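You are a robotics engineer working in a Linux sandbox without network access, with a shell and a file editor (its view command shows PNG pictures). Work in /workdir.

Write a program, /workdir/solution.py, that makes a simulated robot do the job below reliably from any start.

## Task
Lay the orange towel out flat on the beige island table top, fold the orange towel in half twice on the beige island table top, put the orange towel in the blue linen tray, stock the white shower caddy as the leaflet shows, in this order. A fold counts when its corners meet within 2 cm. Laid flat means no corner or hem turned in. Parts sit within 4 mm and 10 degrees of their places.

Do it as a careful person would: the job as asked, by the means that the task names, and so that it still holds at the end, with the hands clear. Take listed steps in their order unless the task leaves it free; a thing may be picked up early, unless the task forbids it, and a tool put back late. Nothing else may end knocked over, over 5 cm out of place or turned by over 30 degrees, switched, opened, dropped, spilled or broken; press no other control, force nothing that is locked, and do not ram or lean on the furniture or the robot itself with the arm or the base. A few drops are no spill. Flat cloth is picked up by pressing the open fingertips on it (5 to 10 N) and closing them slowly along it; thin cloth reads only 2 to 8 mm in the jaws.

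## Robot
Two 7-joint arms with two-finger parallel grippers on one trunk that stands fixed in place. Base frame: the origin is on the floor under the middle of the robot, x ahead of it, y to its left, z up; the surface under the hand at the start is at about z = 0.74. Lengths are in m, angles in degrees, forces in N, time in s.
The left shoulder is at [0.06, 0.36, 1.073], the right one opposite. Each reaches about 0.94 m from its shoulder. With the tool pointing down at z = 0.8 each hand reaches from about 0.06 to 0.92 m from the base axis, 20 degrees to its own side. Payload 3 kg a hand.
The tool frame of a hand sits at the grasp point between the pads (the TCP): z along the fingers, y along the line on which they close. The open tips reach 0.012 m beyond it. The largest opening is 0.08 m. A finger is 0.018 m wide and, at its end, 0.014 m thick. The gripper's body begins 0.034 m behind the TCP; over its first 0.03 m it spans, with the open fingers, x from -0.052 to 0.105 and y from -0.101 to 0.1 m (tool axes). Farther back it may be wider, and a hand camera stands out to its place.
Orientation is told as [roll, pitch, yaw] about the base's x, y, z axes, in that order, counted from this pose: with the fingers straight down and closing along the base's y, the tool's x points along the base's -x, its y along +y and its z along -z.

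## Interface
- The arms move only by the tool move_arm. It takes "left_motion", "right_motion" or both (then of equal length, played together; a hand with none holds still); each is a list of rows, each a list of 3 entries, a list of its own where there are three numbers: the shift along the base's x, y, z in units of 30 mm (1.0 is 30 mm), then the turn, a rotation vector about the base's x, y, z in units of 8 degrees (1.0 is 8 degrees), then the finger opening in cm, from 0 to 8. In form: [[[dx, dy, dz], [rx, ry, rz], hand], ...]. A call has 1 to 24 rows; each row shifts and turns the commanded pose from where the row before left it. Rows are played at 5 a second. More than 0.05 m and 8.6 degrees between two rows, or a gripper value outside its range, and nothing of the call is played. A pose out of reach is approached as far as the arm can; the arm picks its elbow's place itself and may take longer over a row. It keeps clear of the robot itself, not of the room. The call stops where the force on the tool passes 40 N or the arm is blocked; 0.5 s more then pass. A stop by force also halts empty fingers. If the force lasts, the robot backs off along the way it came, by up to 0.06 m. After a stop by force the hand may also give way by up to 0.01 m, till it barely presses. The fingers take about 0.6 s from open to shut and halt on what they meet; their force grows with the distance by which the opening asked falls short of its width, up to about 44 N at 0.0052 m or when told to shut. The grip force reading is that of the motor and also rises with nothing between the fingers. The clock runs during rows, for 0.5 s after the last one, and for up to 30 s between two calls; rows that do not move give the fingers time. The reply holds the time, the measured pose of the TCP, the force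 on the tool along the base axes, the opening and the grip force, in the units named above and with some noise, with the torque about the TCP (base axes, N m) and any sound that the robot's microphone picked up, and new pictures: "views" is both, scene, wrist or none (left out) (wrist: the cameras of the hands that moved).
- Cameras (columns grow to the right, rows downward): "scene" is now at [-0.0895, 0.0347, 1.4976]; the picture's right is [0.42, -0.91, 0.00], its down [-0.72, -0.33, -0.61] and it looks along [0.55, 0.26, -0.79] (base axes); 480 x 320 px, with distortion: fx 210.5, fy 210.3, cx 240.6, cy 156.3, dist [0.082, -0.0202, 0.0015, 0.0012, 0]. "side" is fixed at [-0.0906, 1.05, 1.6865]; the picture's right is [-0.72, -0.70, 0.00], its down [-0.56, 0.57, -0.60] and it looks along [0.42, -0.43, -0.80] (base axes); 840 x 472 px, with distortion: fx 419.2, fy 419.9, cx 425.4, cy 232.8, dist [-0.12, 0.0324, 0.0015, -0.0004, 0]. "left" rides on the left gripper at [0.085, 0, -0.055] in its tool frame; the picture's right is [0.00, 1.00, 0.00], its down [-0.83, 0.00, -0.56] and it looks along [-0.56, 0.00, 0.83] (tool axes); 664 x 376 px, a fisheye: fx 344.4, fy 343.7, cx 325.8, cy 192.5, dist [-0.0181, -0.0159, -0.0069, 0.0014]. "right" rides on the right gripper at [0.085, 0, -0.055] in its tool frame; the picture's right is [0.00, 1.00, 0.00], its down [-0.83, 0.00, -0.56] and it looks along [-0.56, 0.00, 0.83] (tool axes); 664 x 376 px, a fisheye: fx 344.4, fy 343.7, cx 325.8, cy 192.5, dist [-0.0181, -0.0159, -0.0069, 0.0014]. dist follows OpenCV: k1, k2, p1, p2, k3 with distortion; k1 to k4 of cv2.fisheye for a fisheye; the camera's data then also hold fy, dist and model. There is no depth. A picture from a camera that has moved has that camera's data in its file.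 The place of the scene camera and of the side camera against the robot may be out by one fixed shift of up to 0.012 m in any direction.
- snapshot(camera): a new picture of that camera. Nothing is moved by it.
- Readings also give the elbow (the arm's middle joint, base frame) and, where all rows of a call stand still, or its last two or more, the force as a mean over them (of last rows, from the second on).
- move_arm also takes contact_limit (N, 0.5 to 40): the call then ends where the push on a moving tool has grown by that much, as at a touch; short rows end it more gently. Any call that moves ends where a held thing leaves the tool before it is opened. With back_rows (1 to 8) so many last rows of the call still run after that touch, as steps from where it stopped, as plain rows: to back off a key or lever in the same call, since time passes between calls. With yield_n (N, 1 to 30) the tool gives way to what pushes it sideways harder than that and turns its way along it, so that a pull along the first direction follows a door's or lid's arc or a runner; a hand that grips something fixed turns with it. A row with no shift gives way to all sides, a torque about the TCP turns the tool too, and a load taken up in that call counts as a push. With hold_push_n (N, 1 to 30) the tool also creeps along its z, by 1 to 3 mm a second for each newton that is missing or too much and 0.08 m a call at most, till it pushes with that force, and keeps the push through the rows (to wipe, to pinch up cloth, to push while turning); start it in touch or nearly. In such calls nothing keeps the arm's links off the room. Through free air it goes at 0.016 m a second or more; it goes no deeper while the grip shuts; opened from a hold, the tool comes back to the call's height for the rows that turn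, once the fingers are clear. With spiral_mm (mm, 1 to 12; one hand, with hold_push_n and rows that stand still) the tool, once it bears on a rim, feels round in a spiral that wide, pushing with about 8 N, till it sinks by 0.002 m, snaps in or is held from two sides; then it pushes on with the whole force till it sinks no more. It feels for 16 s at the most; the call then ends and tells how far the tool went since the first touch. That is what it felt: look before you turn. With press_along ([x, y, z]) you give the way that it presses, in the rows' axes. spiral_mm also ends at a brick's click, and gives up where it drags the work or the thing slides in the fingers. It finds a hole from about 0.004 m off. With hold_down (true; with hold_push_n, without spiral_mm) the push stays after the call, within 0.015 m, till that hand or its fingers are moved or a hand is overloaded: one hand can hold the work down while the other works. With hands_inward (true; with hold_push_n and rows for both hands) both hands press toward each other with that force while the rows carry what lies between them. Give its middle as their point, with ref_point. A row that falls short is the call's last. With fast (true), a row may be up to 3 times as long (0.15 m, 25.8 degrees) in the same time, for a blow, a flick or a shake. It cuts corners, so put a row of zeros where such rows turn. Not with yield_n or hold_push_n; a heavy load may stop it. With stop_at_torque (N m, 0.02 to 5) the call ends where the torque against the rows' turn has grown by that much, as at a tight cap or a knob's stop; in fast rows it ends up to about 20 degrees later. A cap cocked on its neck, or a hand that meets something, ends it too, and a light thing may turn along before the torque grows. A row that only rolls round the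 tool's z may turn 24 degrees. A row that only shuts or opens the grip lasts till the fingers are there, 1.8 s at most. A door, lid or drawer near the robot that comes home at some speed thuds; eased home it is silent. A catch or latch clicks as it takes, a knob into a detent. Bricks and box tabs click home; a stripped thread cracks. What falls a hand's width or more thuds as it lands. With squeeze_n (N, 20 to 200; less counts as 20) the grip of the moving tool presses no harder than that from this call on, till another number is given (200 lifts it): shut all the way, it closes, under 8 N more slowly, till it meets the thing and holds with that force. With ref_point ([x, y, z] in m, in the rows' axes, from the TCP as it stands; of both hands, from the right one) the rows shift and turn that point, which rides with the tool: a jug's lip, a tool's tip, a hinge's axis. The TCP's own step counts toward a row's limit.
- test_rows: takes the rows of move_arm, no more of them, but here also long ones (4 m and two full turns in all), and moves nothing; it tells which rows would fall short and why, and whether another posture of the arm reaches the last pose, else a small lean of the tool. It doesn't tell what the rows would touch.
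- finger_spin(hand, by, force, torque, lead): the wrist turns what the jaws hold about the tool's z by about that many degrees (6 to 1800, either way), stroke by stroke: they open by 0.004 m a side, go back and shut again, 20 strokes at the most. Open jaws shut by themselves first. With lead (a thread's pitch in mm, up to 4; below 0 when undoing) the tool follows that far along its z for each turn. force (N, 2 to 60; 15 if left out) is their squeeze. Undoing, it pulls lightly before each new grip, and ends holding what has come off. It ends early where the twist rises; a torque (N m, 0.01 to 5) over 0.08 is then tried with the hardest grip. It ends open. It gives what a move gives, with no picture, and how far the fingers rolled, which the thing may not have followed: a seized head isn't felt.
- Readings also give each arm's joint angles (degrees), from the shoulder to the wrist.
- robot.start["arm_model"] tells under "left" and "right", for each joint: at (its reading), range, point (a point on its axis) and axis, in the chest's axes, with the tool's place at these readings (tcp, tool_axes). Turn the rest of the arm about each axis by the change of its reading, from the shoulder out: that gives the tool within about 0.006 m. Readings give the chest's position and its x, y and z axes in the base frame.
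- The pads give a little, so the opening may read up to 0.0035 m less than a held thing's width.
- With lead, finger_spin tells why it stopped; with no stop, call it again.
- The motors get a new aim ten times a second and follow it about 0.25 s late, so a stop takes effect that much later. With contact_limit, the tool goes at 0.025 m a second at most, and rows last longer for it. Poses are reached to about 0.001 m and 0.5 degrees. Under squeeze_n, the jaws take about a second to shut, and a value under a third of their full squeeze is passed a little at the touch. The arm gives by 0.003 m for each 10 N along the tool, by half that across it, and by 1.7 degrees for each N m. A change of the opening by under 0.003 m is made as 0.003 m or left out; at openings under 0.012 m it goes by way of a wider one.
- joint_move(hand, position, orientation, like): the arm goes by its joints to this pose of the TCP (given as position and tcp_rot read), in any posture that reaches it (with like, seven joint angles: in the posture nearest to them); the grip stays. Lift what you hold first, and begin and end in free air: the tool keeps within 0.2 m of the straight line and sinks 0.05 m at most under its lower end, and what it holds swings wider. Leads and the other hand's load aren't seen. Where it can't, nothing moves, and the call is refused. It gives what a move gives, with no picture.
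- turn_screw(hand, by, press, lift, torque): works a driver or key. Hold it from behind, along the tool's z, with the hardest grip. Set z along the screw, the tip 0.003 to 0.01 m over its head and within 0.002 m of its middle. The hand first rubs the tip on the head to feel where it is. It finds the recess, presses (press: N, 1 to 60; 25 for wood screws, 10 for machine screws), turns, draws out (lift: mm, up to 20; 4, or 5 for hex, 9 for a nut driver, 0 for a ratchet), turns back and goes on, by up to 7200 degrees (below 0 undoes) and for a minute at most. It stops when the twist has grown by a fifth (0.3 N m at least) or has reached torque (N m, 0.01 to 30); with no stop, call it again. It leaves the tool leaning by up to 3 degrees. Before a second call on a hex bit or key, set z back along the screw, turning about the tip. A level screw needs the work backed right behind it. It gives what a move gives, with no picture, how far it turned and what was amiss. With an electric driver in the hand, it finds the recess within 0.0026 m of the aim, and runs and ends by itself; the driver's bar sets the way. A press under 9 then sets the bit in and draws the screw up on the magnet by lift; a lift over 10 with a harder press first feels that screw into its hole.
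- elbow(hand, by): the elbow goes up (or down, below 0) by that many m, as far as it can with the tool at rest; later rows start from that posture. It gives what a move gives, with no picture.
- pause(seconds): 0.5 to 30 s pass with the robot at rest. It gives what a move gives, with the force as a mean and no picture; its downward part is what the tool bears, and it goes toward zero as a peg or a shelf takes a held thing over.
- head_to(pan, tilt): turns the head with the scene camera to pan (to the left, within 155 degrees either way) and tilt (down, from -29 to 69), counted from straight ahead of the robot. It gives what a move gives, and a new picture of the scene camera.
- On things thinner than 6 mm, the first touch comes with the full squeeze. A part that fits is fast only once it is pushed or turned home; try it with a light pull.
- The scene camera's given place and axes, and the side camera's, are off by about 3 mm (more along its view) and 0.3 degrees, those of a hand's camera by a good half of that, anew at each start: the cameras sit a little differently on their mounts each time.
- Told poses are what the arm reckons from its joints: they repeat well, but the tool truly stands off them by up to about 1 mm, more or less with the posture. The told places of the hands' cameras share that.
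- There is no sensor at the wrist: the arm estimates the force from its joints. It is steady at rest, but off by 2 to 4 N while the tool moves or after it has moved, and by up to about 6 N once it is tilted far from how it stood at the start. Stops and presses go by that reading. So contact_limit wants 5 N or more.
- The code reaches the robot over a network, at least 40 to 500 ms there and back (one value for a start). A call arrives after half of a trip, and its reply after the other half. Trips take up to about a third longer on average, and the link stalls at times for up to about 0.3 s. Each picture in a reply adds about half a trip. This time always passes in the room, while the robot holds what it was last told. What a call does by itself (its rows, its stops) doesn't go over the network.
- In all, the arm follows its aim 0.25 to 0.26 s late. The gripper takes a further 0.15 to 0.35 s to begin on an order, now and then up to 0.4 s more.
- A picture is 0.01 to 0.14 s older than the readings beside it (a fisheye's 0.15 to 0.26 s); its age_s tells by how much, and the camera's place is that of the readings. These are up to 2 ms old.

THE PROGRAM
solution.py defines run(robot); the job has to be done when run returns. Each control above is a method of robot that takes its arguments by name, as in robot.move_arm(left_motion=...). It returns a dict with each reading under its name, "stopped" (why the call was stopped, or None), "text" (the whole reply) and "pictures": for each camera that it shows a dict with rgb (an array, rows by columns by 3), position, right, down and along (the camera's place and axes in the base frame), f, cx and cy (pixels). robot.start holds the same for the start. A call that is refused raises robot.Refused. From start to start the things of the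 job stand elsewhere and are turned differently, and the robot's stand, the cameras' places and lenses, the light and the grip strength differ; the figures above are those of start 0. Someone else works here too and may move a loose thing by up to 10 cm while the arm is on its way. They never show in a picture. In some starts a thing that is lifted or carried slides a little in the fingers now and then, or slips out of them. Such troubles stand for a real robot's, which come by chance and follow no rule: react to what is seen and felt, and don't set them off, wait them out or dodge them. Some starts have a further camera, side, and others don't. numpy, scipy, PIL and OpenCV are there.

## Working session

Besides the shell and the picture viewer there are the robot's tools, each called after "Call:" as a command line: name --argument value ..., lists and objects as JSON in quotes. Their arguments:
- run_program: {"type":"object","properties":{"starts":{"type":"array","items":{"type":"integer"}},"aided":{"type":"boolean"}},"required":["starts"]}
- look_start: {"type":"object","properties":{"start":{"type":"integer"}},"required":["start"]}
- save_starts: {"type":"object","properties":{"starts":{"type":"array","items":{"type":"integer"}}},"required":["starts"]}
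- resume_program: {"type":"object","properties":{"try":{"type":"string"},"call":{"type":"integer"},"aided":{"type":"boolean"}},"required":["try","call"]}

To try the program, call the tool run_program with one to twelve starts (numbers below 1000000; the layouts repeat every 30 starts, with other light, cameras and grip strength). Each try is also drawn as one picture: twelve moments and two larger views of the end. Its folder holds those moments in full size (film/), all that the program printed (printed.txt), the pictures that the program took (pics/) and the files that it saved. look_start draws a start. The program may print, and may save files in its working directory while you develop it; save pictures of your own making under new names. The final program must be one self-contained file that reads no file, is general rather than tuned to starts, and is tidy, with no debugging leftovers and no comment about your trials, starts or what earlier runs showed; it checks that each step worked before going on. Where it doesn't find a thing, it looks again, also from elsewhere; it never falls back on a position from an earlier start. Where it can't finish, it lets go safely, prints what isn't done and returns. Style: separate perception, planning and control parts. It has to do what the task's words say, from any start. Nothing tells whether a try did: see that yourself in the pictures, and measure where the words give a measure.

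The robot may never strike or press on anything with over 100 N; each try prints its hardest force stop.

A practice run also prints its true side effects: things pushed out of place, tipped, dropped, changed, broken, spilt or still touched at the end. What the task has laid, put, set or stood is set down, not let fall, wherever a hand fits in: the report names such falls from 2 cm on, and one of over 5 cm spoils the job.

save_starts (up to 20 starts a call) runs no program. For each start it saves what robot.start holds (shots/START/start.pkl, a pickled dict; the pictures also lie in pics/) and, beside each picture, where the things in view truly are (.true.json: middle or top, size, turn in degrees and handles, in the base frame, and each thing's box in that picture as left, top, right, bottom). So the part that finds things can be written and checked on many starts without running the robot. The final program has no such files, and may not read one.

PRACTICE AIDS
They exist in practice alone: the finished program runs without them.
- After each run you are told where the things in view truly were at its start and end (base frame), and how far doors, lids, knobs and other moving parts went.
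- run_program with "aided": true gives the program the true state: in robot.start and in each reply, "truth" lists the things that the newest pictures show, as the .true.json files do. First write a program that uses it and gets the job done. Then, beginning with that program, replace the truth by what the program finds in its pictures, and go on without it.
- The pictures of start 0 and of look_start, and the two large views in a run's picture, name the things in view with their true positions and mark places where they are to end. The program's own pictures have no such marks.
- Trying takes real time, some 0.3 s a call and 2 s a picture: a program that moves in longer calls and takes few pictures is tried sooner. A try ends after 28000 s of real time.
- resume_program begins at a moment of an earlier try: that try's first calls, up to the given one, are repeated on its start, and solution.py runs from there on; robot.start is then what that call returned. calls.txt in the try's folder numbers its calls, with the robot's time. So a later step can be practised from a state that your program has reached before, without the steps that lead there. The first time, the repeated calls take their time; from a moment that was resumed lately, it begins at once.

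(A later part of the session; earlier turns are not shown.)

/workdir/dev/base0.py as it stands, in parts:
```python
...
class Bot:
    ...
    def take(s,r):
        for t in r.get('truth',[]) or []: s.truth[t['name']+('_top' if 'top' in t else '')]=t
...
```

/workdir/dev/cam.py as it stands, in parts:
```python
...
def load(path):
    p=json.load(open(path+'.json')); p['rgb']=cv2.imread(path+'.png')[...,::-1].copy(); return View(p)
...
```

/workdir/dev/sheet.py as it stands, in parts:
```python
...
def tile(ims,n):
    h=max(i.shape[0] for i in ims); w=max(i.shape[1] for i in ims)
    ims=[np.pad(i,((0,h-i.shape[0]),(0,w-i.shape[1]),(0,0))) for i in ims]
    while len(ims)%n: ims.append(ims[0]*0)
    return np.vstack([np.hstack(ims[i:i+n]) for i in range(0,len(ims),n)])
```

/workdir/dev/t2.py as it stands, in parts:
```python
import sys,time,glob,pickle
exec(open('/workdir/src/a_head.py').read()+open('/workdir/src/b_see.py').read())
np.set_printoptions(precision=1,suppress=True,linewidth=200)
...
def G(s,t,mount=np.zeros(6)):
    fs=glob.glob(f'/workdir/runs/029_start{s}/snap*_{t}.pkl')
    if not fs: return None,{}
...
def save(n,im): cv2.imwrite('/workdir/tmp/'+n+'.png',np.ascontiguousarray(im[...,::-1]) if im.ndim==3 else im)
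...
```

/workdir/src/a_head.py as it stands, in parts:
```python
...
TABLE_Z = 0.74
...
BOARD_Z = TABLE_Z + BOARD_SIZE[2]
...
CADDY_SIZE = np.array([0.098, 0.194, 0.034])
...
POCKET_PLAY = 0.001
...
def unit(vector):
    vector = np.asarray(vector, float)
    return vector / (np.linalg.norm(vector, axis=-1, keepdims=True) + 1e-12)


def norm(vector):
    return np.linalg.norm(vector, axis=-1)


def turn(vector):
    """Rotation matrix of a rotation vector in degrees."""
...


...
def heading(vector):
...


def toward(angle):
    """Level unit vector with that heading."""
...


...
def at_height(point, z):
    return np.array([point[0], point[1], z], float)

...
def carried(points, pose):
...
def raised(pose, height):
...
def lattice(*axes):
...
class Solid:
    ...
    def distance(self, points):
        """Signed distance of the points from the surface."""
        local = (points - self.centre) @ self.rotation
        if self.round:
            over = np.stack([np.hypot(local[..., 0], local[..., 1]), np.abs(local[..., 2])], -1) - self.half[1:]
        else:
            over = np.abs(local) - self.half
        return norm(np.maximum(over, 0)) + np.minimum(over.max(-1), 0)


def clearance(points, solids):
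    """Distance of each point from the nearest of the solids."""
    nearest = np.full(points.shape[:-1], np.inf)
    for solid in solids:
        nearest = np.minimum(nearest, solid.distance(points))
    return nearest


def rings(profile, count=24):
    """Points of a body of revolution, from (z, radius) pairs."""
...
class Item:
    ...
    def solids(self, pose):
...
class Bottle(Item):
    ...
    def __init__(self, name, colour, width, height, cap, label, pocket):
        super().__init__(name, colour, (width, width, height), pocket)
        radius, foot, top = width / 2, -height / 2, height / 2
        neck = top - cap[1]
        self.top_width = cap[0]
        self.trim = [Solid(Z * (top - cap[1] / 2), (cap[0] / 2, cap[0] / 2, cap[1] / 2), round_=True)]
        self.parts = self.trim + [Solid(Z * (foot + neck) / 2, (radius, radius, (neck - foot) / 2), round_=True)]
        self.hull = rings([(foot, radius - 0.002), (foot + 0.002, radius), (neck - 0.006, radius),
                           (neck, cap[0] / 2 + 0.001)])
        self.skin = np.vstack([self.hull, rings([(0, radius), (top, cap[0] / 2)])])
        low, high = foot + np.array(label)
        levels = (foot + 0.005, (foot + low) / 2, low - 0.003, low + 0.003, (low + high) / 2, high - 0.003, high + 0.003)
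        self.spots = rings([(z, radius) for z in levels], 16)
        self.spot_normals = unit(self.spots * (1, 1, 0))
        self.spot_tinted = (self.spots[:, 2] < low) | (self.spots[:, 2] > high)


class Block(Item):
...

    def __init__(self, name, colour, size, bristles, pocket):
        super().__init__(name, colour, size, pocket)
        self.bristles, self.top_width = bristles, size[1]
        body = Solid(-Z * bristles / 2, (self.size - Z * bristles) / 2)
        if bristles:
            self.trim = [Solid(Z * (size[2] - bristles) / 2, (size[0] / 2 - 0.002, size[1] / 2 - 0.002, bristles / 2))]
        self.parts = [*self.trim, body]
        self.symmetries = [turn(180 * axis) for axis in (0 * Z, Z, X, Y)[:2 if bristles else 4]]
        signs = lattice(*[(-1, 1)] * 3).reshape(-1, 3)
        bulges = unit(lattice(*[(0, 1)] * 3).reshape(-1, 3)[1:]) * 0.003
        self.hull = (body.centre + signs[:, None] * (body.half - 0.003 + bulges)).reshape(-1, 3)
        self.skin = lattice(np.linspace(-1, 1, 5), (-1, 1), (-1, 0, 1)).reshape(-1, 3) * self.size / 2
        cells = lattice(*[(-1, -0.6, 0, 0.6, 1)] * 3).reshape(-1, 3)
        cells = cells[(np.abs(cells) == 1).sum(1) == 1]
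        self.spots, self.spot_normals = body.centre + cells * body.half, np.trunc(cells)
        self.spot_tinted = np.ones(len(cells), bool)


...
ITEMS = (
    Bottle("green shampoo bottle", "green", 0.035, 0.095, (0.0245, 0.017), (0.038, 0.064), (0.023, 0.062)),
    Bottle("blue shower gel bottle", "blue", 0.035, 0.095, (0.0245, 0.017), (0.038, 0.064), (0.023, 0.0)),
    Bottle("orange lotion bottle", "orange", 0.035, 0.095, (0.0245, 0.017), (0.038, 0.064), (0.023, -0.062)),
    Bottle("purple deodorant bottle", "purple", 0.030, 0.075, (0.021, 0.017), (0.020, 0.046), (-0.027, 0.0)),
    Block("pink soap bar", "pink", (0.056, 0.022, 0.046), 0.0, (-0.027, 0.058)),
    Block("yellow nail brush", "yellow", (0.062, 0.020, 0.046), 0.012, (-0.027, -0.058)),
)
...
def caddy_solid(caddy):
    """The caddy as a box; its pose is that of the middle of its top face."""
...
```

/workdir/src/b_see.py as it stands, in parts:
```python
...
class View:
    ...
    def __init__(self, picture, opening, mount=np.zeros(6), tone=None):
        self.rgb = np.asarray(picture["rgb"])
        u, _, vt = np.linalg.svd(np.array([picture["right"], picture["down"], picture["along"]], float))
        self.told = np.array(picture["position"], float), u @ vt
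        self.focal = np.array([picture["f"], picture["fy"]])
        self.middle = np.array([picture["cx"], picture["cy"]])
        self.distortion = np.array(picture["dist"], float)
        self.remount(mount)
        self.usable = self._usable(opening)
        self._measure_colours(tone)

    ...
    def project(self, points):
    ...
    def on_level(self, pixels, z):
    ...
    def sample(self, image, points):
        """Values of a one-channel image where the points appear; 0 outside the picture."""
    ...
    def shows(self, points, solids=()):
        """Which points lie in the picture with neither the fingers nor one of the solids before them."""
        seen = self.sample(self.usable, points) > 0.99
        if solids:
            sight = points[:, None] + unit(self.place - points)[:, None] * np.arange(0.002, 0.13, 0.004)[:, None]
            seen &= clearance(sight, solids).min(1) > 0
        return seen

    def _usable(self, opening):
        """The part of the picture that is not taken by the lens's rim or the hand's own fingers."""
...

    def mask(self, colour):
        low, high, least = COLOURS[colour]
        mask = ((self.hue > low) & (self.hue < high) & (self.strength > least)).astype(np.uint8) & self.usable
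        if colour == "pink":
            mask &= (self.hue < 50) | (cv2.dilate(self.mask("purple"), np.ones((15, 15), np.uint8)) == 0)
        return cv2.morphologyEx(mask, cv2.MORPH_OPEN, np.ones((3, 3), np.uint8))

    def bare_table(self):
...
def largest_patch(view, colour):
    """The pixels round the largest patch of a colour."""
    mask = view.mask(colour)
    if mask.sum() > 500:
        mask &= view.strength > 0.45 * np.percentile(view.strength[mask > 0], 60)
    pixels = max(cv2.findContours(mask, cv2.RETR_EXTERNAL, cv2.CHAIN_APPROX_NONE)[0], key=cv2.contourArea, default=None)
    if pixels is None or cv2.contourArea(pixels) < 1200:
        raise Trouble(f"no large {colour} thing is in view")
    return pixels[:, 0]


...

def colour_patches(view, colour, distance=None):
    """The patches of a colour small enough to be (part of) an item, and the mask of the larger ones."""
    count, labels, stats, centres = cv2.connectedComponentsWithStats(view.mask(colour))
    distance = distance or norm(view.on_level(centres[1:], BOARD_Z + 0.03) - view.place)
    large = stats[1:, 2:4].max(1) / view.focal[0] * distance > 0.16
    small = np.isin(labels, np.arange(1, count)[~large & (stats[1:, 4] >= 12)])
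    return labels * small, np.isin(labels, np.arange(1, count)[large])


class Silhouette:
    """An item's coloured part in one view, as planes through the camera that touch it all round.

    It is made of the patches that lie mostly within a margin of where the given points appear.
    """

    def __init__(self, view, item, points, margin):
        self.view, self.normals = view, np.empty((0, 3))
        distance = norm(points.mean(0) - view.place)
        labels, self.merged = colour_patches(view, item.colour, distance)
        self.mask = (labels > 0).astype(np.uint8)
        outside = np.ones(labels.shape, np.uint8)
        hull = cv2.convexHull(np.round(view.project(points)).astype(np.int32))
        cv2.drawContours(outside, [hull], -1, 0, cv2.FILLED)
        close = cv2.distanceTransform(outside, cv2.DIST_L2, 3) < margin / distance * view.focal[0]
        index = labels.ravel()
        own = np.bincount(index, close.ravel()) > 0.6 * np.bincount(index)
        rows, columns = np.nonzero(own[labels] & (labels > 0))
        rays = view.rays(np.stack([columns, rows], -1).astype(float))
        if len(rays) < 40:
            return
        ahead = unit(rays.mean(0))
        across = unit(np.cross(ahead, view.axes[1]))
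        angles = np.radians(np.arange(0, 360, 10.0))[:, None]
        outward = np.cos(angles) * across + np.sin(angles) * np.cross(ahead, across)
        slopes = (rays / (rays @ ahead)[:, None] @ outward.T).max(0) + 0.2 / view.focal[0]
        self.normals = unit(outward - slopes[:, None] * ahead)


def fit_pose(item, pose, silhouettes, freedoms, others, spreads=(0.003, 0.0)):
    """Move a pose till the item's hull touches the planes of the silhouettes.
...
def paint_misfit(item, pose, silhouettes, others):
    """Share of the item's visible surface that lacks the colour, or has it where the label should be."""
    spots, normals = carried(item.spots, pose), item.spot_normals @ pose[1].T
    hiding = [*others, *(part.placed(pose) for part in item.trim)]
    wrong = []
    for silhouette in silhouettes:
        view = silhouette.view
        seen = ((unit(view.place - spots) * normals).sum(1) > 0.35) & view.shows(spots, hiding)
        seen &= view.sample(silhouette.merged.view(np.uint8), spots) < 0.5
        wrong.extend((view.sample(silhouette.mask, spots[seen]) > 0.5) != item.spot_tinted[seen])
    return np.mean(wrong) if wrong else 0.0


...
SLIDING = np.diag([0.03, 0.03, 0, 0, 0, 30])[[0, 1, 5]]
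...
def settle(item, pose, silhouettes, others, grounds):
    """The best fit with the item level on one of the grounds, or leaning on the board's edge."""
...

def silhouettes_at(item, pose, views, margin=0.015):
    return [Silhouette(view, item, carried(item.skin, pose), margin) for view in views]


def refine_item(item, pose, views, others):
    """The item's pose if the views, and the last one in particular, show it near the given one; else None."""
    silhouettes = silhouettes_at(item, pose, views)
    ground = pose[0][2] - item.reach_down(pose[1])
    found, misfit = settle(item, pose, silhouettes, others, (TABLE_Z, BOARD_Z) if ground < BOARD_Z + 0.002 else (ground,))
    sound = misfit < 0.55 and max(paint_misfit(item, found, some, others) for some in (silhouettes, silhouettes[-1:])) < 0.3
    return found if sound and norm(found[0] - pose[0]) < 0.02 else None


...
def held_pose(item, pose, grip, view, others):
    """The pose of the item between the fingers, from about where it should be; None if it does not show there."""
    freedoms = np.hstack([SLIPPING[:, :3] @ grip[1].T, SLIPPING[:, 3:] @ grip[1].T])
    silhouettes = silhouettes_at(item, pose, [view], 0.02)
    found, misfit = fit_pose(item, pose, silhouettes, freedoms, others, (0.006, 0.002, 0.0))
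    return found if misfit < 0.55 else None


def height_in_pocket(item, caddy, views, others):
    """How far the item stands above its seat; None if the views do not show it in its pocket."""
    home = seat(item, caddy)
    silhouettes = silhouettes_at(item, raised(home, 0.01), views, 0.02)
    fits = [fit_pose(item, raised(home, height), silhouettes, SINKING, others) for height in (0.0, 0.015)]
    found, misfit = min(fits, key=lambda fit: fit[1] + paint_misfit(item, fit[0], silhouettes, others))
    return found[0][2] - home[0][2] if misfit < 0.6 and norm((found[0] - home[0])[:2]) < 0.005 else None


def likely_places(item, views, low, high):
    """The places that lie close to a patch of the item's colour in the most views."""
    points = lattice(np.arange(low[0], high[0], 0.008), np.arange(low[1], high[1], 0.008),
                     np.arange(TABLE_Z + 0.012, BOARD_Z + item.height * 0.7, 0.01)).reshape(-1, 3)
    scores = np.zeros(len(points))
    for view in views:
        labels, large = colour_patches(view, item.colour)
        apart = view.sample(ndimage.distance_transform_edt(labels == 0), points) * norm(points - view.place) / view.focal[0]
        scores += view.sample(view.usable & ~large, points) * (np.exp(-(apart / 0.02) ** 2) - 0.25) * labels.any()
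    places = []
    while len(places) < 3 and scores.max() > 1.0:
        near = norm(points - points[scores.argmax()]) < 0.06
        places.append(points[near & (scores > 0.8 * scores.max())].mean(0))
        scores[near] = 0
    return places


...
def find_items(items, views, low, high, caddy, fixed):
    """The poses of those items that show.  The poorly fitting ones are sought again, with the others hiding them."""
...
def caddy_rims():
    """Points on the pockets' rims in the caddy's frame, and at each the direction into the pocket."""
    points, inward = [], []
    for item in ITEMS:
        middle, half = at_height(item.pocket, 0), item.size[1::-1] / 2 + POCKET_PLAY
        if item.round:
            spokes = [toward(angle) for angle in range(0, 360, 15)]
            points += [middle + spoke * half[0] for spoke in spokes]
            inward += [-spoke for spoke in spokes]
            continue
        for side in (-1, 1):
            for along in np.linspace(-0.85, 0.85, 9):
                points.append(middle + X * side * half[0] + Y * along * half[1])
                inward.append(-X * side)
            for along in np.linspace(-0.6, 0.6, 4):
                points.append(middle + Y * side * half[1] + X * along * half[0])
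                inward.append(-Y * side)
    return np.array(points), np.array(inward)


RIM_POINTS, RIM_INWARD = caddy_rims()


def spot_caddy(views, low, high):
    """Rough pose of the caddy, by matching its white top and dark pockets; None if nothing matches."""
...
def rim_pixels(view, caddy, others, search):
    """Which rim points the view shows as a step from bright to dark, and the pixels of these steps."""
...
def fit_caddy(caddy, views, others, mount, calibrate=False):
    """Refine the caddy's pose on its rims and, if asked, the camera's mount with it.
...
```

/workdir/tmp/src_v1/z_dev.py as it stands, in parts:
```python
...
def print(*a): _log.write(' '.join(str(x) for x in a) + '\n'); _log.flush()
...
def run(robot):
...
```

```bash
cd /workdir/dev && cat > t9.py <<'E'
from t2 import *
from sheet import tile
import cProfile,pstats
mounts=pickle.load(open('/workdir/tmp/mounts.pkl','rb'))
def draw(v,it,p):
    im=v.rgb.copy()
    for q in v.project(carried(it.hull,p)): cv2.circle(im,tuple(np.round(q).astype(int).tolist()),1,(255,0,0),-1)
    cv2.drawContours(im,cv2.findContours(v.mask(it.colour),cv2.RETR_LIST,cv2.CHAIN_APPROX_NONE)[0],-1,(0,255,0),1)
    c=np.clip(v.project(p[0]).round().astype(int),(80,80),(584,296)); return cv2.resize(im[c[1]-80:c[1]+80,c[0]-80:c[0]+80],None,fx=2,fy=2)[::-1,::-1]
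ims=[]
for s,k in ((30,3),(52,3),(53,3),(56,4)):
    cad,m=mounts[s]; T={}; V={}
    for t in ['over']+[f'survey{i}' for i in range(4)]: V[t],t2=G(s,t,m); T.update(t2)
    it=ITEMS[k]; t=T[it.name]; p=(np.array(t['centre']),turn(t['yaw']*Z))
    vs=[V[f'survey{i}'] for i in range(4)]+[v for v in (G(s,it.colour[:3]+str(y),m)[0] for y in (70,0)) if v]
    others=[caddy_solid(cad)]+[x for j in ITEMS if j is not it and T[j.name]['tilt']==0 for x in j.solids((np.array(T[j.name]['centre']),turn(T[j.name]['yaw']*Z)))]
    sil=silhouettes_at(it,p,vs); f,mis=settle(it,p,sil,others,(TABLE_Z,BOARD_Z))
    print(s,mis,[(round(fit_pose(it,f,[x],SLIDING*1e-6,others,(0,))[1],2),round(paint_misfit(it,f,[x],others),2)) for x in sil])
    ims+=[draw(v,it,f) for v in vs]+[np.zeros((320,320,3),np.uint8)]*(6-len(vs))
save('a',tile(ims,6))
o=np.array(T['white shower caddy']['centre'])-[0.561,0.7,0.767]
cProfile.run("find_items(ITEMS,list(V.values()),o+[0.25,0.35,0],o+[0.7,1.05,0],cad,[caddy_solid(cad)])",'/tmp/prof')
pstats.Stats('/tmp/prof').sort_stats('cumtime').print_stats(18)
E
python t9.py | cut -c1-170
```

```text
30 0.4219868362163838 [(np.float64(0.28), np.float64(0.14)), (np.float64(0.67), 0.0), (np.float64(0.59), 0.0), (1.0, 0.0), (np.float64(0.3), np.float64(0.17)), (np.float6
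52 0.3621021744068577 [(np.float64(0.24), np.float64(0.12)), (np.float64(0.26), np.float64(0.11)), (np.float64(0.59), 0.0), (np.float64(0.56), 0.0), (np.float64(0.3), np.
53 0.40466155394426895 [(np.float64(0.28), 0.0), (np.float64(0.49), np.float64(0.32)), (np.float64(0.66), 0.0), (np.float64(0.51), 0.0), (np.float64(0.18), np.float64(0.2
56 0.3352661967263344 [(np.float64(0.34), np.float64(0.39)), (np.float64(0.32), np.float64(0.0)), (np.float64(0.28), np.float64(0.0)), (np.float64(0.27), np.float64(0.0))
Sun Dec 27 19:58:22 2026    /tmp/prof

         1523876 function calls (1523831 primitive calls) in 14.412 seconds

   Ordered by: cumulative time
   List reduced from 220 to 18 due to restriction <18>

   ncalls  tottime  percall  cumtime  percall filename:lineno(function)
        1    0.000    0.000   14.412   14.412 {built-in method builtins.exec}
        1    0.000    0.000   14.411   14.411 <string>:1(<module>)
        1    0.001    0.001   14.411   14.411 <string>:675(find_items)
        8    0.007    0.001   14.410    1.801 <string>:651(find_item)
     3655    0.305    0.000    9.871    0.003 <string>:299(shows)
     3645    0.105    0.000    9.082    0.002 <string>:119(clearance)
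    29707    2.938    0.000    8.959    0.000 <string>:109(distance)
      282    0.354    0.001    8.612    0.031 <string>:505(fit_pose)
    79228    5.406    0.000    5.406    0.000 {method 'reduce' of 'numpy.ufunc' objects}
       39    0.001    0.000    4.900    0.126 <string>:586(settle)
    30314    0.030    0.000    3.740    0.000 {method 'max' of 'numpy.ndarray' objects}
      165    0.034    0.000    2.594    0.016 <string>:539(paint_misfit)
       39    0.001    0.000    2.465    0.063 {built-in method builtins.min}
      117    0.001    0.000    2.464    0.021 <string>:589(<genexpr>)
      260    0.944    0.004    2.385    0.009 <string>:482(__init__)
    33301    0.057    0.000    2.087    0.000 <string>:42(norm)
```

View /workdir/tmp/a.png

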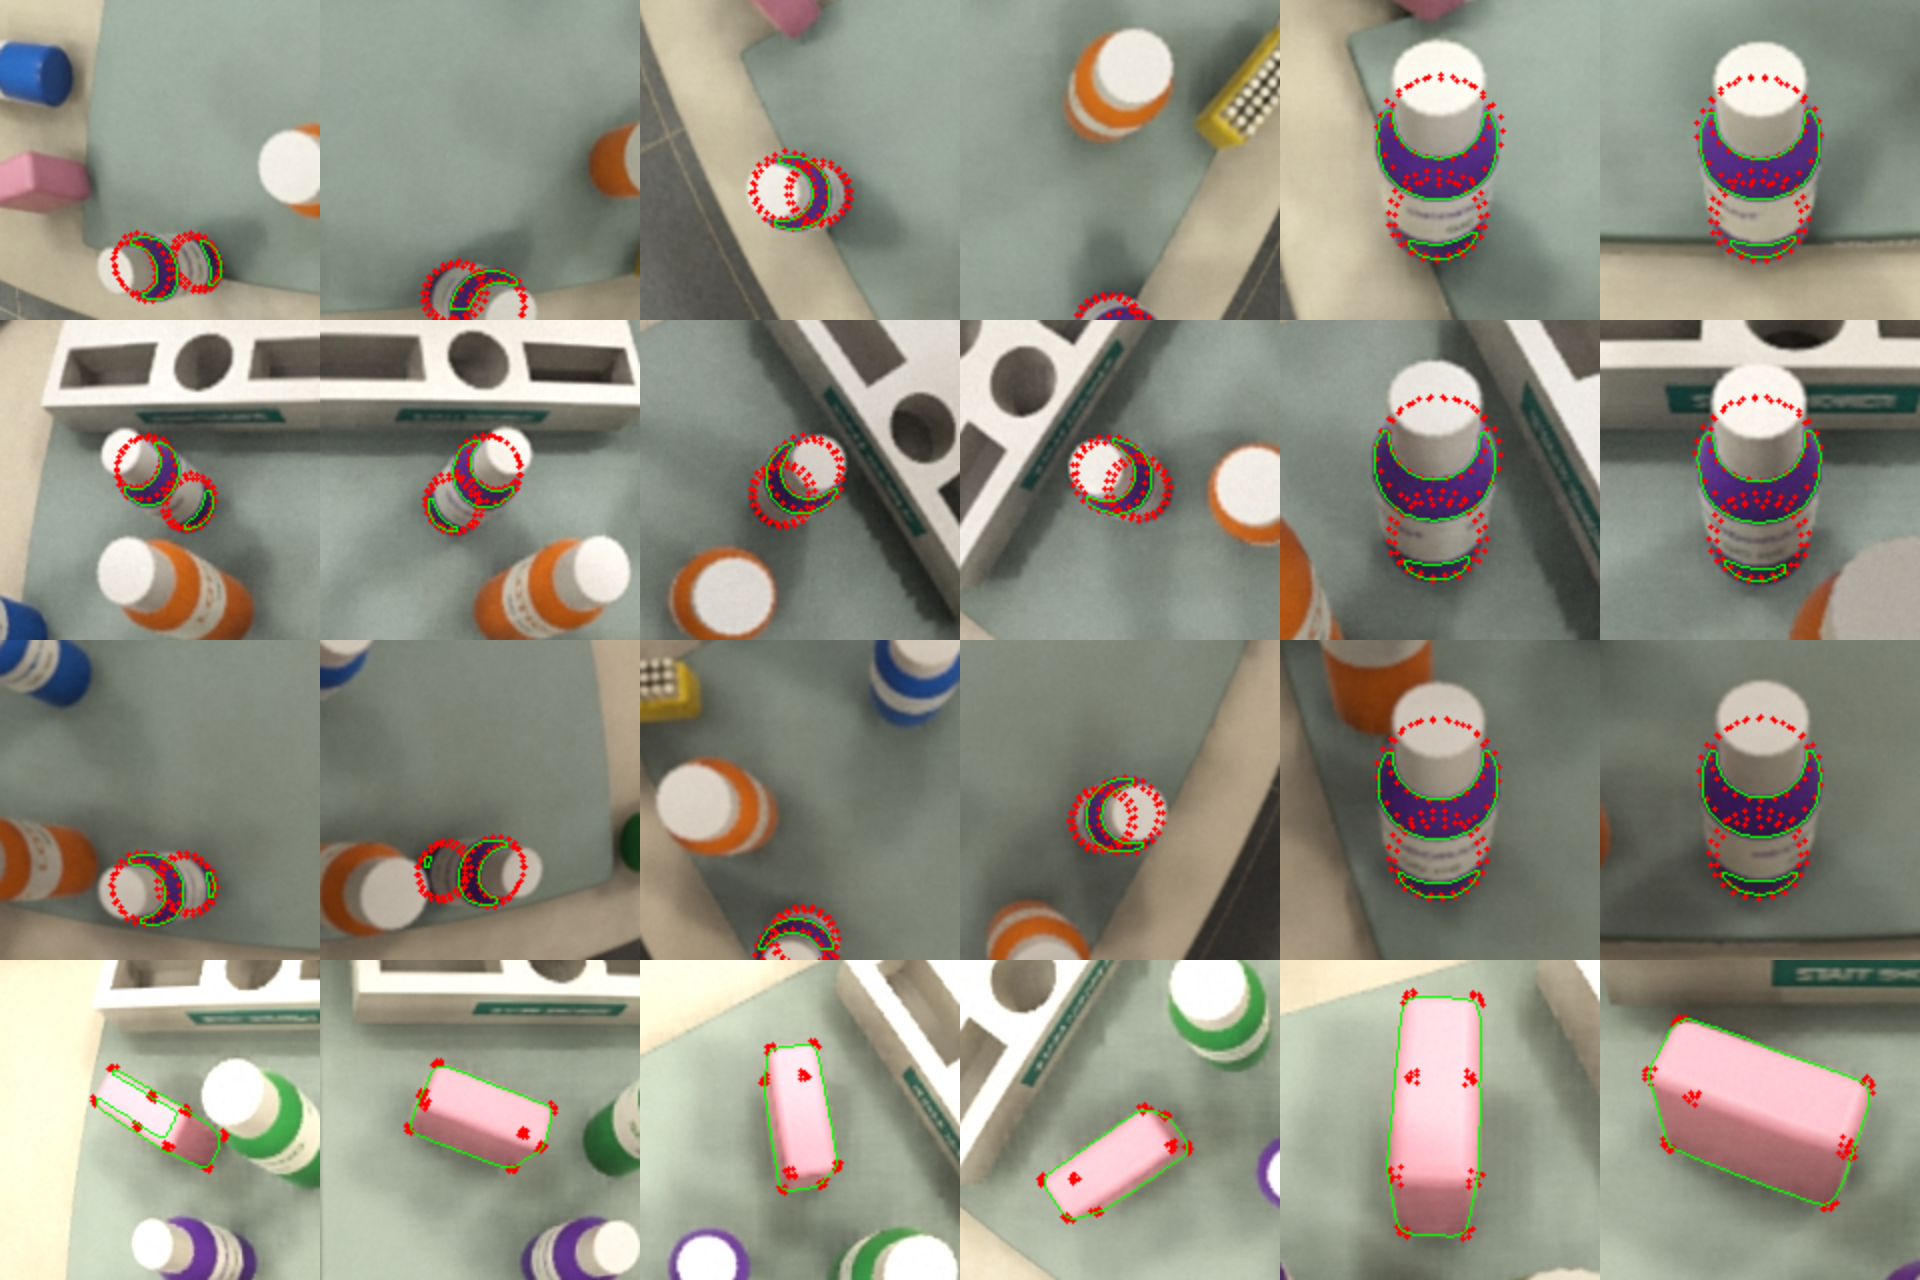

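```bash
cd /workdir && python - <<'E'
def sub(f,a,b,n=1):
    s=open(f).read(); assert s.count(a)>=1,(f,a); open(f,'w').write(s.replace(a,b) if n==0 else s.replace(a,b,n))
A='src/a_head.py'; B='src/b_see.py'
s=open(A).read(); i=s.index("        local = (points - self.centre) @ self.rotation"); j=s.index("def clearance")
s=s[:i]+'''        x, y, z = np.abs(np.tensordot(self.rotation.T, points - self.centre, (1, -1)))
        x, y = (np.hypot(x, y) - self.half[0], -np.inf) if self.round else (x - self.half[0], y - self.half[1])
        z = z - self.half[2]
        outside = np.sqrt(np.maximum(x, 0) ** 2 + np.maximum(y, 0) ** 2 + np.maximum(z, 0) ** 2)
        return outside + np.minimum(np.maximum(np.maximum(x, y), z), 0)


'''+s[j:]
open(A,'w').write(s)
sub(A,"    return np.linalg.norm(vector, axis=-1)\n","    return np.sqrt(np.einsum(\"...i,...i\", vector, vector))\n")
sub(A,'''    vector = np.asarray(vector, float)
    return vector / (np.linalg.norm(vector, axis=-1, keepdims=True) + 1e-12)
''','''    return np.asarray(vector, float) / (norm(vector)[..., None] + 1e-12)
''')
sub(B,'''        if solids:
            sight = points[:, None] + unit(self.place - points)[:, None] * np.arange(0.002, 0.13, 0.004)[:, None]
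            seen &= clearance(sight, solids).min(1) > 0
        return seen
''','''        ways = unit(self.place - points)
        for solid in solids:
            reach, ahead = norm(solid.half), ((solid.centre - points) * ways).sum(1)
            near = seen & (ahead > -reach) & (norm(points + ways * ahead[:, None] - solid.centre) < reach)
            if near.any():
                steps = np.arange(max(0.002, ahead[near].min() - reach), min(ahead[near].max() + reach, 0.13), 0.004)
                seen[near] = (solid.distance(points[near, None] + ways[near, None] * steps[:, None]) > 0).all(1)
        return seen
''')
sub(B,'''    def mask(self, colour):
        low,''','''    def mask(self, colour):
        if colour not in self.masks:
            self.masks[colour] = self._mask(colour)
        return self.masks[colour]

    def _mask(self, colour):
        low,''')
sub(B,"        self.usable = self._usable(opening)\n","        self.usable, self.masks = self._usable(opening), {}\n")
sub(B,"        mask &= view.strength > 0.45","        mask = mask & (view.strength > 0.45")
sub(B,"np.percentile(view.strength[mask > 0], 60)\n","np.percentile(view.strength[mask > 0], 60))\n")
s=open(B).read(); i=s.index("def colour_patches"); j=s.index("        if len(rays) < 40:")
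s=s[:i]+'''def colour_patches(view, colour, distance=None):
    """The labels of the patches of a colour small enough to be (part of) an item, and the mask of the larger ones."""
    _, labels, stats, centres = cv2.connectedComponentsWithStats(view.mask(colour))
    distance = distance or norm(view.on_level(centres, BOARD_Z + 0.03) - view.place)
    index = np.arange(len(stats), dtype=np.int32)
    large = (stats[:, 2:4].max(1) / view.focal[0] * distance > 0.16) & (index > 0)
    return (index * (~large & (stats[:, 4] >= 12))).take(labels), large.astype(np.uint8).take(labels)


class Silhouette:
    """An item's coloured part in one view, as planes through the camera that touch it all round.

    It is made of the patches that lie mostly within a margin of where the given points appear.
    """

    def __init__(self, view, item, points, margin):
        self.view, self.normals = view, np.empty((0, 3))
        distance = norm(points.mean(0) - view.place)
        labels, self.merged = colour_patches(view, item.colour, distance)
        self.mask = (labels > 0).astype(np.uint8)
        rows, columns = np.nonzero(self.mask)
        rays, index = view.rays(np.stack([columns, rows], -1).astype(float)), labels[rows, columns]
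        close = (rays @ unit(points - view.place).T).max(1) > np.cos(margin / distance)
        rays = rays[(np.bincount(index, close) > 0.6 * np.bincount(index))[index]]
'''+s[j:]
s=s.replace("silhouette.merged.view(np.uint8)","silhouette.merged").replace("view.usable & ~large","view.usable & (1 - large)")
s=s.replace("carried(item.skin, pose), margin) for view in views]","carried(item.spots[::3], pose), margin) for view in views]").replace("views, margin=0.015)","views, margin=0.02)").replace("[view], 0.02)","[view], 0.025)").replace("raised(home, 0.01), views, 0.02)","raised(home, 0.01), views)")
open(B,'w').write(s)
E
cd dev && cat > t10.py <<'E'
from t2 import *
mounts=pickle.load(open('/workdir/tmp/mounts.pkl','rb'))
np.set_printoptions(precision=2)
prof={i:[] for i in range(4)}; data={i:[] for i in range(6)}
for s in starts:
    cad,m=mounts[s]; T={}
    for t in ['over']+[f'survey{i}' for i in range(4)]: v,t2=G(s,t,m); T.update(t2)
    for k,it in enumerate(ITEMS):
        t=T[it.name]
        vs=[v for v in (G(s,it.colour[:3]+str(y),m)[0] for y in (70,0)) if v]
        if t['tilt']!=0 or len(vs)<2: continue
        p=(np.array(t['centre']),turn(t['yaw']*Z))
        others=[caddy_solid(cad)]+[x for j in ITEMS if j is not it and T[j.name]['tilt']==0 for x in j.solids((np.array(T[j.name]['centre']),turn(T[j.name]['yaw']*Z)))]
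        sil=silhouettes_at(it,p,vs); f,mis=settle(it,p,sil,others,(BOARD_Z,TABLE_Z)); data[k].append((f,sil,others))
        if k<4:
            for v in vs:
                d=unit((v.place-f[0])*(1,1,0)); zs=np.arange(0,it.height,0.001); pts=f[0]+d*it.size[0]/2+Z*(zs[:,None]-it.height/2)
                mk=v.sample(v.mask(it.colour),pts)>0.5; prof[k].append(np.where(v.shows(pts,others),mk,np.nan))
for k in range(4): print(k,''.join(str(int(x*9.4)) if x==x else '-' for x in np.nanmean(prof[k],0)))
def score(it,k): return np.mean([fit_pose(it,f,sil,np.diag([0.03,0.03,0.0003,0,0,30])[[0,1,2,5]],o,(0.001,0))[1] for f,sil,o in data[k]])
signs=lattice(*[(-1,1)]*3).reshape(-1,3); bul=unit(lattice(*[(0,1)]*3).reshape(-1,3)[1:])
for k in (4,5):
    it=ITEMS[k]; b=it.parts[-1]
    for r in (0.001,0.002,0.003,0.004,0.005,0.006,0.007):
        out=[]
        for g in (-0.0005,0,0.0005):
            it.hull=(b.centre+signs[:,None]*(b.half+g-r+bul*r)).reshape(-1,3); out.append(score(it,k))
        print(k,r,np.array(out))
for k in (0,1,2,3):
    it=ITEMS[k]; R=it.size[0]/2; foot=-it.height/2; neck=it.height/2-0.017
    for fr in (0.001,0.002,0.004):
      print(k,len(data[k]),fr,end=' ')
      for sh in (0.003,0.005,0.007,0.009):
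        it.hull=rings([(foot,R-fr),(foot+fr,R),(neck-sh,R),(neck,it.top_width/2+0.001)]); print(f'{score(it,k):.2f}',end=' ')
      print()
E
python t10.py 2>&1 | grep -v -i warn
```

```text
  for k in range(4): print(k,''.join(str(int(x*9.4)) if x==x else '-' for x in np.nanmean(prof[k],0)))
Traceback (most recent call last):
  File "/workdir/dev/t10.py", line 19, in <module>
    for k in range(4): print(k,''.join(str(int(x*9.4)) if x==x else '-' for x in np.nanmean(prof[k],0)))
                                                                                 ~~~~~~~~~~^^^^^^^^^^^
TypeError: 'numpy.float64' object is not iterable
```

```bash
cd /workdir/dev && sed -i "s/if t\['tilt'\]!=0 or len(vs)<2: continue/if t['tilt']!=0 or not vs: continue\n        if len(vs)<2: vs=vs+[G(s,'survey2',m)[0],G(s,'survey3',m)[0]]/; s/for k in range(4): print(k,''/for k in range(4): prof[k] and print(k,''/; s/            for v in vs:/            for v in vs[:1]:/" t10.py && python t10.py 2>&1 | grep -v -i warn
```

```text
0 01499999999999999999999999999999999960000000000000000000000000004999999999999999999960000000000
1 00288888999999999999999999999999999962100000000000000000000000004889999999999999999981000000000
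2 00379999999999999999999999999999999986300000000000000000000000003999999999999999999983000000000
3 006999999999999710000000000000000000000000007999999999999999999994000000000
4 0.001 [0.44 0.56 0.61]
4 0.002 [0.24 0.47 0.56]
4 0.003 [0.07 0.31 0.49]
4 0.004 [0.07 0.11 0.37]
4 0.005 [0.25 0.04 0.17]
4 0.006 [0.42 0.18 0.05]
4 0.007 [0.52 0.38 0.12]
5 0.001 [0.27 0.41 0.5 ]
5 0.002 [0.11 0.29 0.43]
5 0.003 [0.06 0.15 0.32]
5 0.004 [0.13 0.06 0.19]
5 0.005 [0.24 0.1  0.09]
5 0.006 [0.3  0.21 0.1 ]
5 0.007 [0.36 0.28 0.18]
0 10 0.001 0.30 0.25 0.21 0.14 
0 10 0.002 0.28 0.24 0.19 0.12 
0 10 0.004 0.27 0.22 0.16 0.10 
1 9 0.001 0.30 0.25 0.19 0.14 
1 9 0.002 0.29 0.23 0.18 0.13 
1 9 0.004 0.27 0.22 0.16 0.13 
2 12 0.001 0.31 0.25 0.21 0.17 
2 12 0.002 0.30 0.24 0.19 0.16 
2 12 0.004 0.29 0.22 0.17 0.15 
3 9 0.001 0.35 0.32 0.26 0.22 
3 9 0.002 0.34 0.29 0.24 0.19 
3 9 0.004 0.32 0.26 0.19 0.15 
```

```bash
cd /workdir/dev && python - <<'E' 2>&1 | grep -v -i warn
src=open('t10.py').read(); exec(src[:src.index('signs=')])
for k in (0,3):
    it=ITEMS[k]; R=it.size[0]/2; foot=-it.height/2; neck=it.height/2-0.017
    for g in (0,-0.0003):
     for top in (0.001,-0.001):
      for fr in (0.003,0.005):
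        print(k,g,top,fr,end=' ')
        for sh in (0.008,0.010,0.012,0.014):
            it.hull=rings([(foot,R+g-fr*0.6),(foot+fr,R+g),(neck-sh,R+g),(neck,it.top_width/2+top)]); print(f'{score(it,k):.3f}',end=' ')
        print()
E
```

```text
0 01499999999999999999999999999999999960000000000000000000000000004999999999999999999960000000000
1 00288888999999999999999999999999999962100000000000000000000000004889999999999999999981000000000
2 00379999999999999999999999999999999986300000000000000000000000003999999999999999999983000000000
3 006999999999999710000000000000000000000000007999999999999999999994000000000
0 0 0.001 0.003 0.135 0.095 0.100 0.116 
0 0 0.001 0.005 0.124 0.099 0.113 0.128 
0 0 -0.001 0.003 0.139 0.100 0.109 0.136 
0 0 -0.001 0.005 0.127 0.101 0.125 0.157 
0 -0.0003 0.001 0.003 0.084 0.078 0.101 0.116 
0 -0.0003 0.001 0.005 0.096 0.101 0.127 0.138 
0 -0.0003 -0.001 0.003 0.092 0.083 0.111 0.151 
0 -0.0003 -0.001 0.005 0.100 0.108 0.141 0.181 
3 0 0.001 0.003 0.177 0.165 0.183 0.201 
3 0 0.001 0.005 0.151 0.158 0.183 0.205 
3 0 -0.001 0.003 0.179 0.156 0.198 0.237 
3 0 -0.001 0.005 0.151 0.151 0.213 0.249 
3 -0.0003 0.001 0.003 0.126 0.147 0.178 0.190 
3 -0.0003 0.001 0.005 0.135 0.165 0.198 0.210 
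3 -0.0003 -0.001 0.003 0.125 0.147 0.209 0.248 
3 -0.0003 -0.001 0.005 0.131 0.176 0.240 0.270 
```

```bash
cd /workdir && python - <<'E'
def sub(f,a,b,n=1):
    s=open(f).read(); assert s.count(a)>=1,(f,a); open(f,'w').write(s.replace(a,b) if n==0 else s.replace(a,b,n))
A='src/a_head.py'; B='src/b_see.py'
sub(A,'''rings([(foot, radius - 0.002), (foot + 0.002, radius), (neck - 0.006, radius),
                           (neck, cap[0] / 2 + 0.001)])''','''rings([(foot, radius - 0.002), (foot + 0.003, radius - 0.0002), (neck - 0.009, radius - 0.0002),
                           (neck, cap[0] / 2 + 0.001)])''')
sub(A,"levels = (foot + 0.005, (foot + low) / 2, low - 0.003, low + 0.003, (low + high) / 2, high - 0.003, high + 0.003)",
      "levels = (foot + 0.007, (foot + low) / 2, low - 0.004, low + 0.004, (low + high) / 2, high - 0.004, high + 0.004)")
sub(A,"(0.038, 0.064)","(0.037, 0.064)",0); sub(A,"(0.020, 0.046)","(0.016, 0.044)")
sub(A,"def __init__(self, name, colour, size, bristles, pocket):","def __init__(self, name, colour, size, rounding, bristles, pocket):")
sub(A,"[1:]) * 0.003\n","[1:]) * rounding\n"); sub(A,"body.half - 0.003 + bulges","body.half - rounding + bulges")
sub(A,"0.046), 0.0, (-0.027","0.046), 0.005, 0.0, (-0.027"); sub(A,"0.046), 0.012, (-0.027","0.046), 0.004, 0.012, (-0.027")
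sub(B,'''    """Points on the pockets' rims in the caddy's frame, and at each the direction into the pocket."""
    points, inward = [], []
    for item in ITEMS:
        middle, half = at_height(item.pocket, 0), item.size[1::-1] / 2 + POCKET_PLAY
        if item.round:
            spokes = [toward(angle) for angle in range(0, 360, 15)]
            points += [middle + spoke * half[0] for spoke in spokes]
            inward += [-spoke for spoke in spokes]
            continue
        for side in (-1, 1):
            for along in np.linspace(-0.85, 0.85, 9):
                points.append(middle + X * side * half[0] + Y * along * half[1])
                inward.append(-X * side)
            for along in np.linspace(-0.6, 0.6, 4):
                points.append(middle + Y * side * half[1] + X * along * half[0])
                inward.append(-Y * side)
    return np.array(points), np.array(inward)


RIM_POINTS, RIM_INWARD = caddy_rims()
''','''    """Points on the edges of the caddy's top, in its frame, and at each the direction that leads off the top."""
    def box(middle, half, spacing, sense):
        return [(middle + out * side * (out @ half) + along * shift, out * side * sense)
                for out, along in ((X, Y), (Y, X)) for side in (-1, 1)
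                for shift in np.linspace(-1, 1, int(2 * along @ half / spacing)) * (along @ half - 0.005)]

    rims = box(np.zeros(3), CADDY_SIZE / 2, 0.011, 1)
    for item in ITEMS:
        middle, half = at_height(item.pocket, 0), at_height(item.size[1::-1] / 2 + POCKET_PLAY, 0)
        spokes = map(toward, range(0, 360, 15))
        rims += [(middle + spoke * half[0], -spoke) for spoke in spokes] if item.round else box(middle, half, 0.0055, -1)
    return np.swapaxes(rims, 0, 1)


RIM_POINTS, RIM_INWARD = caddy_rims()
''')
sub(B,"sound = misfit < 0.55","sound = misfit < 0.45")
E
cat > dev/t11.py <<'E'
from t2 import *
res=[]; mounts={}
for s in starts:
    T={}; V={}
    for t in ['over']+[f'survey{i}' for i in range(4)]+[f'caddy{i}' for i in range(4)]: V[t],t2=G(s,t); T.update(t2)
    c=np.array(T['white shower caddy']['centre']); o=c-[0.561,0.7,0.767]
    t0=time.time(); rough=spot_caddy([V[f'survey{i}'] for i in range(4)],o+[0.27,0.4,0],o+[0.8,1.05,0]); t1=time.time()
    vs=[V[f'caddy{i}'] for i in range(4)]+[V[f'survey{i}'] for i in range(4)]
    cad,m=fit_caddy(rough,vs,[],np.zeros(6),True); mounts[s]=(cad,m)
    each=[(fit_caddy(cad,[v],[],m) or [[c*np.nan]])[0][0][:2]-c[:2] for v in vs]
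    print(s,'cal',(cad[0]-c)[:2]*1e3,round(heading(cad[1][:,0]),2),'m',m[:3]*1e3,m[3:]*10,'sd',np.nanstd(each,0)*1e3,round(t1-t0,1),round(time.time()-t1,1))
    for v in vs[:4]:
        i,px=rim_pixels(v,cad,[],0.0015); r=np.full(len(RIM_POINTS),np.nan); r[i]=(((v.on_level(px,cad[0][2])-cad[0])@cad[1]-RIM_POINTS[i])*RIM_INWARD[i]).sum(1); res.append(r)
pickle.dump(mounts,open('/workdir/tmp/mounts.pkl','wb'))
np.set_printoptions(precision=2)
print(np.nanmedian(res,0)[:50]*1e3); print(np.nanstd(res,0)[:50]*1e3); print(np.isnan(res).mean(0)[:50]); print(np.nanmedian(np.array(res)[:,50:])*1e3)
E
cd dev; python t11.py 2>&1 | grep -v -i warn;  (python t3.py 100 30 35 38 48 49 > ../tmp/o1 2>&1 & python t3.py 52 53 56 57 58 42 > ../tmp/o2 2>&1; wait; cat ../tmp/o1 ../tmp/o2)
```

```text
100 cal [ 0.7 -0.1] -0.01 m [ 0.2 -0.1  2.8] [0.1 2.5 1.3] sd [0.1 0.1] 0.1 0.4
30 cal [ 1.4 -0.9] 0.04 m [ 1.6 -0.2  1.7] [-0.1  0.4  0.6] sd [0.1 0.1] 0.1 0.4
35 cal [-0.8 -0.4] -0.02 m [ 1.1 -0.7  2. ] [-1.2  1.7 -0.9] sd [0.1 0.1] 0.1 0.5
38 cal [-0.5 -2.2] -0.07 m [-0.8 -1.2 -0.5] [0.2 3.6 1.1] sd [0.1 0.2] 0.1 0.5
48 cal [-0.4  0.1] -0.05 m [ 0.9 -1.2 -2. ] [-1.6  0.9 -2.6] sd [0.1 0.1] 0.1 0.5
49 cal [ 0.3 -0.8] 0.05 m [-0.   0.7  0.6] [-0.9 -0.3  0.5] sd [0.1 0.1] 0.1 0.8
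52 cal [-0.8 -0. ] 0.04 m [ 1.2 -0.5  2.8] [-1.4  1.5  0.3] sd [0.1 0.1] 0.1 0.8
53 cal [ 0.6 -0.4] -0.05 m [ 1.8  0.1 -0.4] [-0.7  2.4  0.7] sd [0.1 0.1] 0.1 0.8
56 cal [-0.6  0.9] -0.01 m [ 0.9 -3.3  1.8] [-0.9  1.   1.1] sd [0.2 0.2] 0.1 0.5
57 cal [-0.8  0.8] 0.05 m [-0.2 -0.4  0. ] [-1.1  0.4 -1. ] sd [0.  0.1] 0.1 0.5
58 cal [-0.4 -0.5] -0.03 m [0.6 0.5 3.3] [-2.2  0.4  1.1] sd [0.1 0.1] 0.1 0.7
42 cal [ 0.3 -0.4] -0.01 m [-0.5 -0.  -0.9] [-1.2 -0.6 -1.7] sd [0.1 0.1] 0.1 0.5
[-0.09 -0.01  0.    0.04  0.07  0.15  0.12  0.14  0.15  0.16  0.14  0.14  0.13  0.13  0.06  0.1   0.03  0.05  0.08  0.12  0.14  0.07  0.13  0.11  0.07  0.05  0.11  0.1   0.05  0.08  0.08  0.1   0.13
  0.12 -0.07 -0.1  -0.05 -0.03 -0.02 -0.01  0.02 -0.02  0.05  0.06  0.09  0.06  0.06  0.09  0.11  0.11]
[0.19 0.18 0.17 0.2  0.18 0.16 0.16 0.19 0.19 0.18 0.27 0.22 0.17 0.15 0.13 0.14 0.14 0.26 0.27 0.24 0.27 0.24 0.17 0.22 0.22 0.18 0.2  0.2  0.22 0.21 0.18 0.19 0.2  0.2  0.19 0.17 0.2  0.19 0.18
 0.19 0.23 0.28 0.22 0.19 0.23 0.22 0.17 0.2  0.26 0.19]
[0.25 0.25 0.21 0.   0.   0.   0.   0.   0.   0.   0.   0.02 0.   0.   0.25 0.25 0.25 0.   0.   0.   0.   0.   0.   0.   0.   0.   0.   0.06 0.08 0.   0.   0.   0.   0.   0.25 0.25 0.25 0.27 0.25
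 0.21 0.   0.   0.27 0.25 0.31 0.4  0.06 0.   0.   0.  ]
-0.050709320785939795
== 100 board [ 1.7 -0.1  0. ] spot [390. 990. 740.] 100.0 0.2s 3.2s
== 30 board [ 2.4 -1.   0. ] spot [510. 990. 740.] 94.86832980505139 0.4s 4.4s
== 35 board [ 0.2 -0.3  0. ] spot [350. 990. 740.] 90.13878188659973 0.5s 5.4s
== 38 board [ 2.5 -2.1  0. ] spot [510. 990. 740.] 94.86832980505139 0.4s 6.9s
== 48 board [0.6 0.2 0. ] spot [470. 970. 740.] 120.0 0.4s 3.5s
== 49 board [ 3.3 -0.9  0. ] spot [370. 990. 740.] 95.0 0.4s 4.9s
== 52 board [ 0.2 -0.1  0. ] spot [470. 970. 740.] 119.26860441876563 0.2s 4.5s
   pink    [ 0.7 -2.1  1.7] t14  y149.2 | close [0.3, -1.2, 1.0] t17  y148.0 | true 17 148.0
== 53 board [ 1.6 -0.3  0. ] spot [490. 970. 740.] 105.1189802081432 0.5s 4.7s
== 56 board [2.4 3.  0. ] spot [450. 950. 740.] 141.4213562373095 0.4s 2.5s
== 57 board [0.2 0.7 0. ] spot [390. 970. 740.] 120.0 0.4s 4.4s
   yellow  [ 2.8  0.4 10. ] t90 up142 y-128.2 | close [0.2, -0.1, 0.0] t90 up142 y-127.9 | true 90 53.0
== 58 board [ 0.6 -0.4  0. ] spot [450. 950. 740.] 123.49089035228468 0.4s 4.0s
== 42 board [ 1.3 -0.4  0. ] spot [470. 970. 740.] 111.8033988749895 0.4s 4.3s
```

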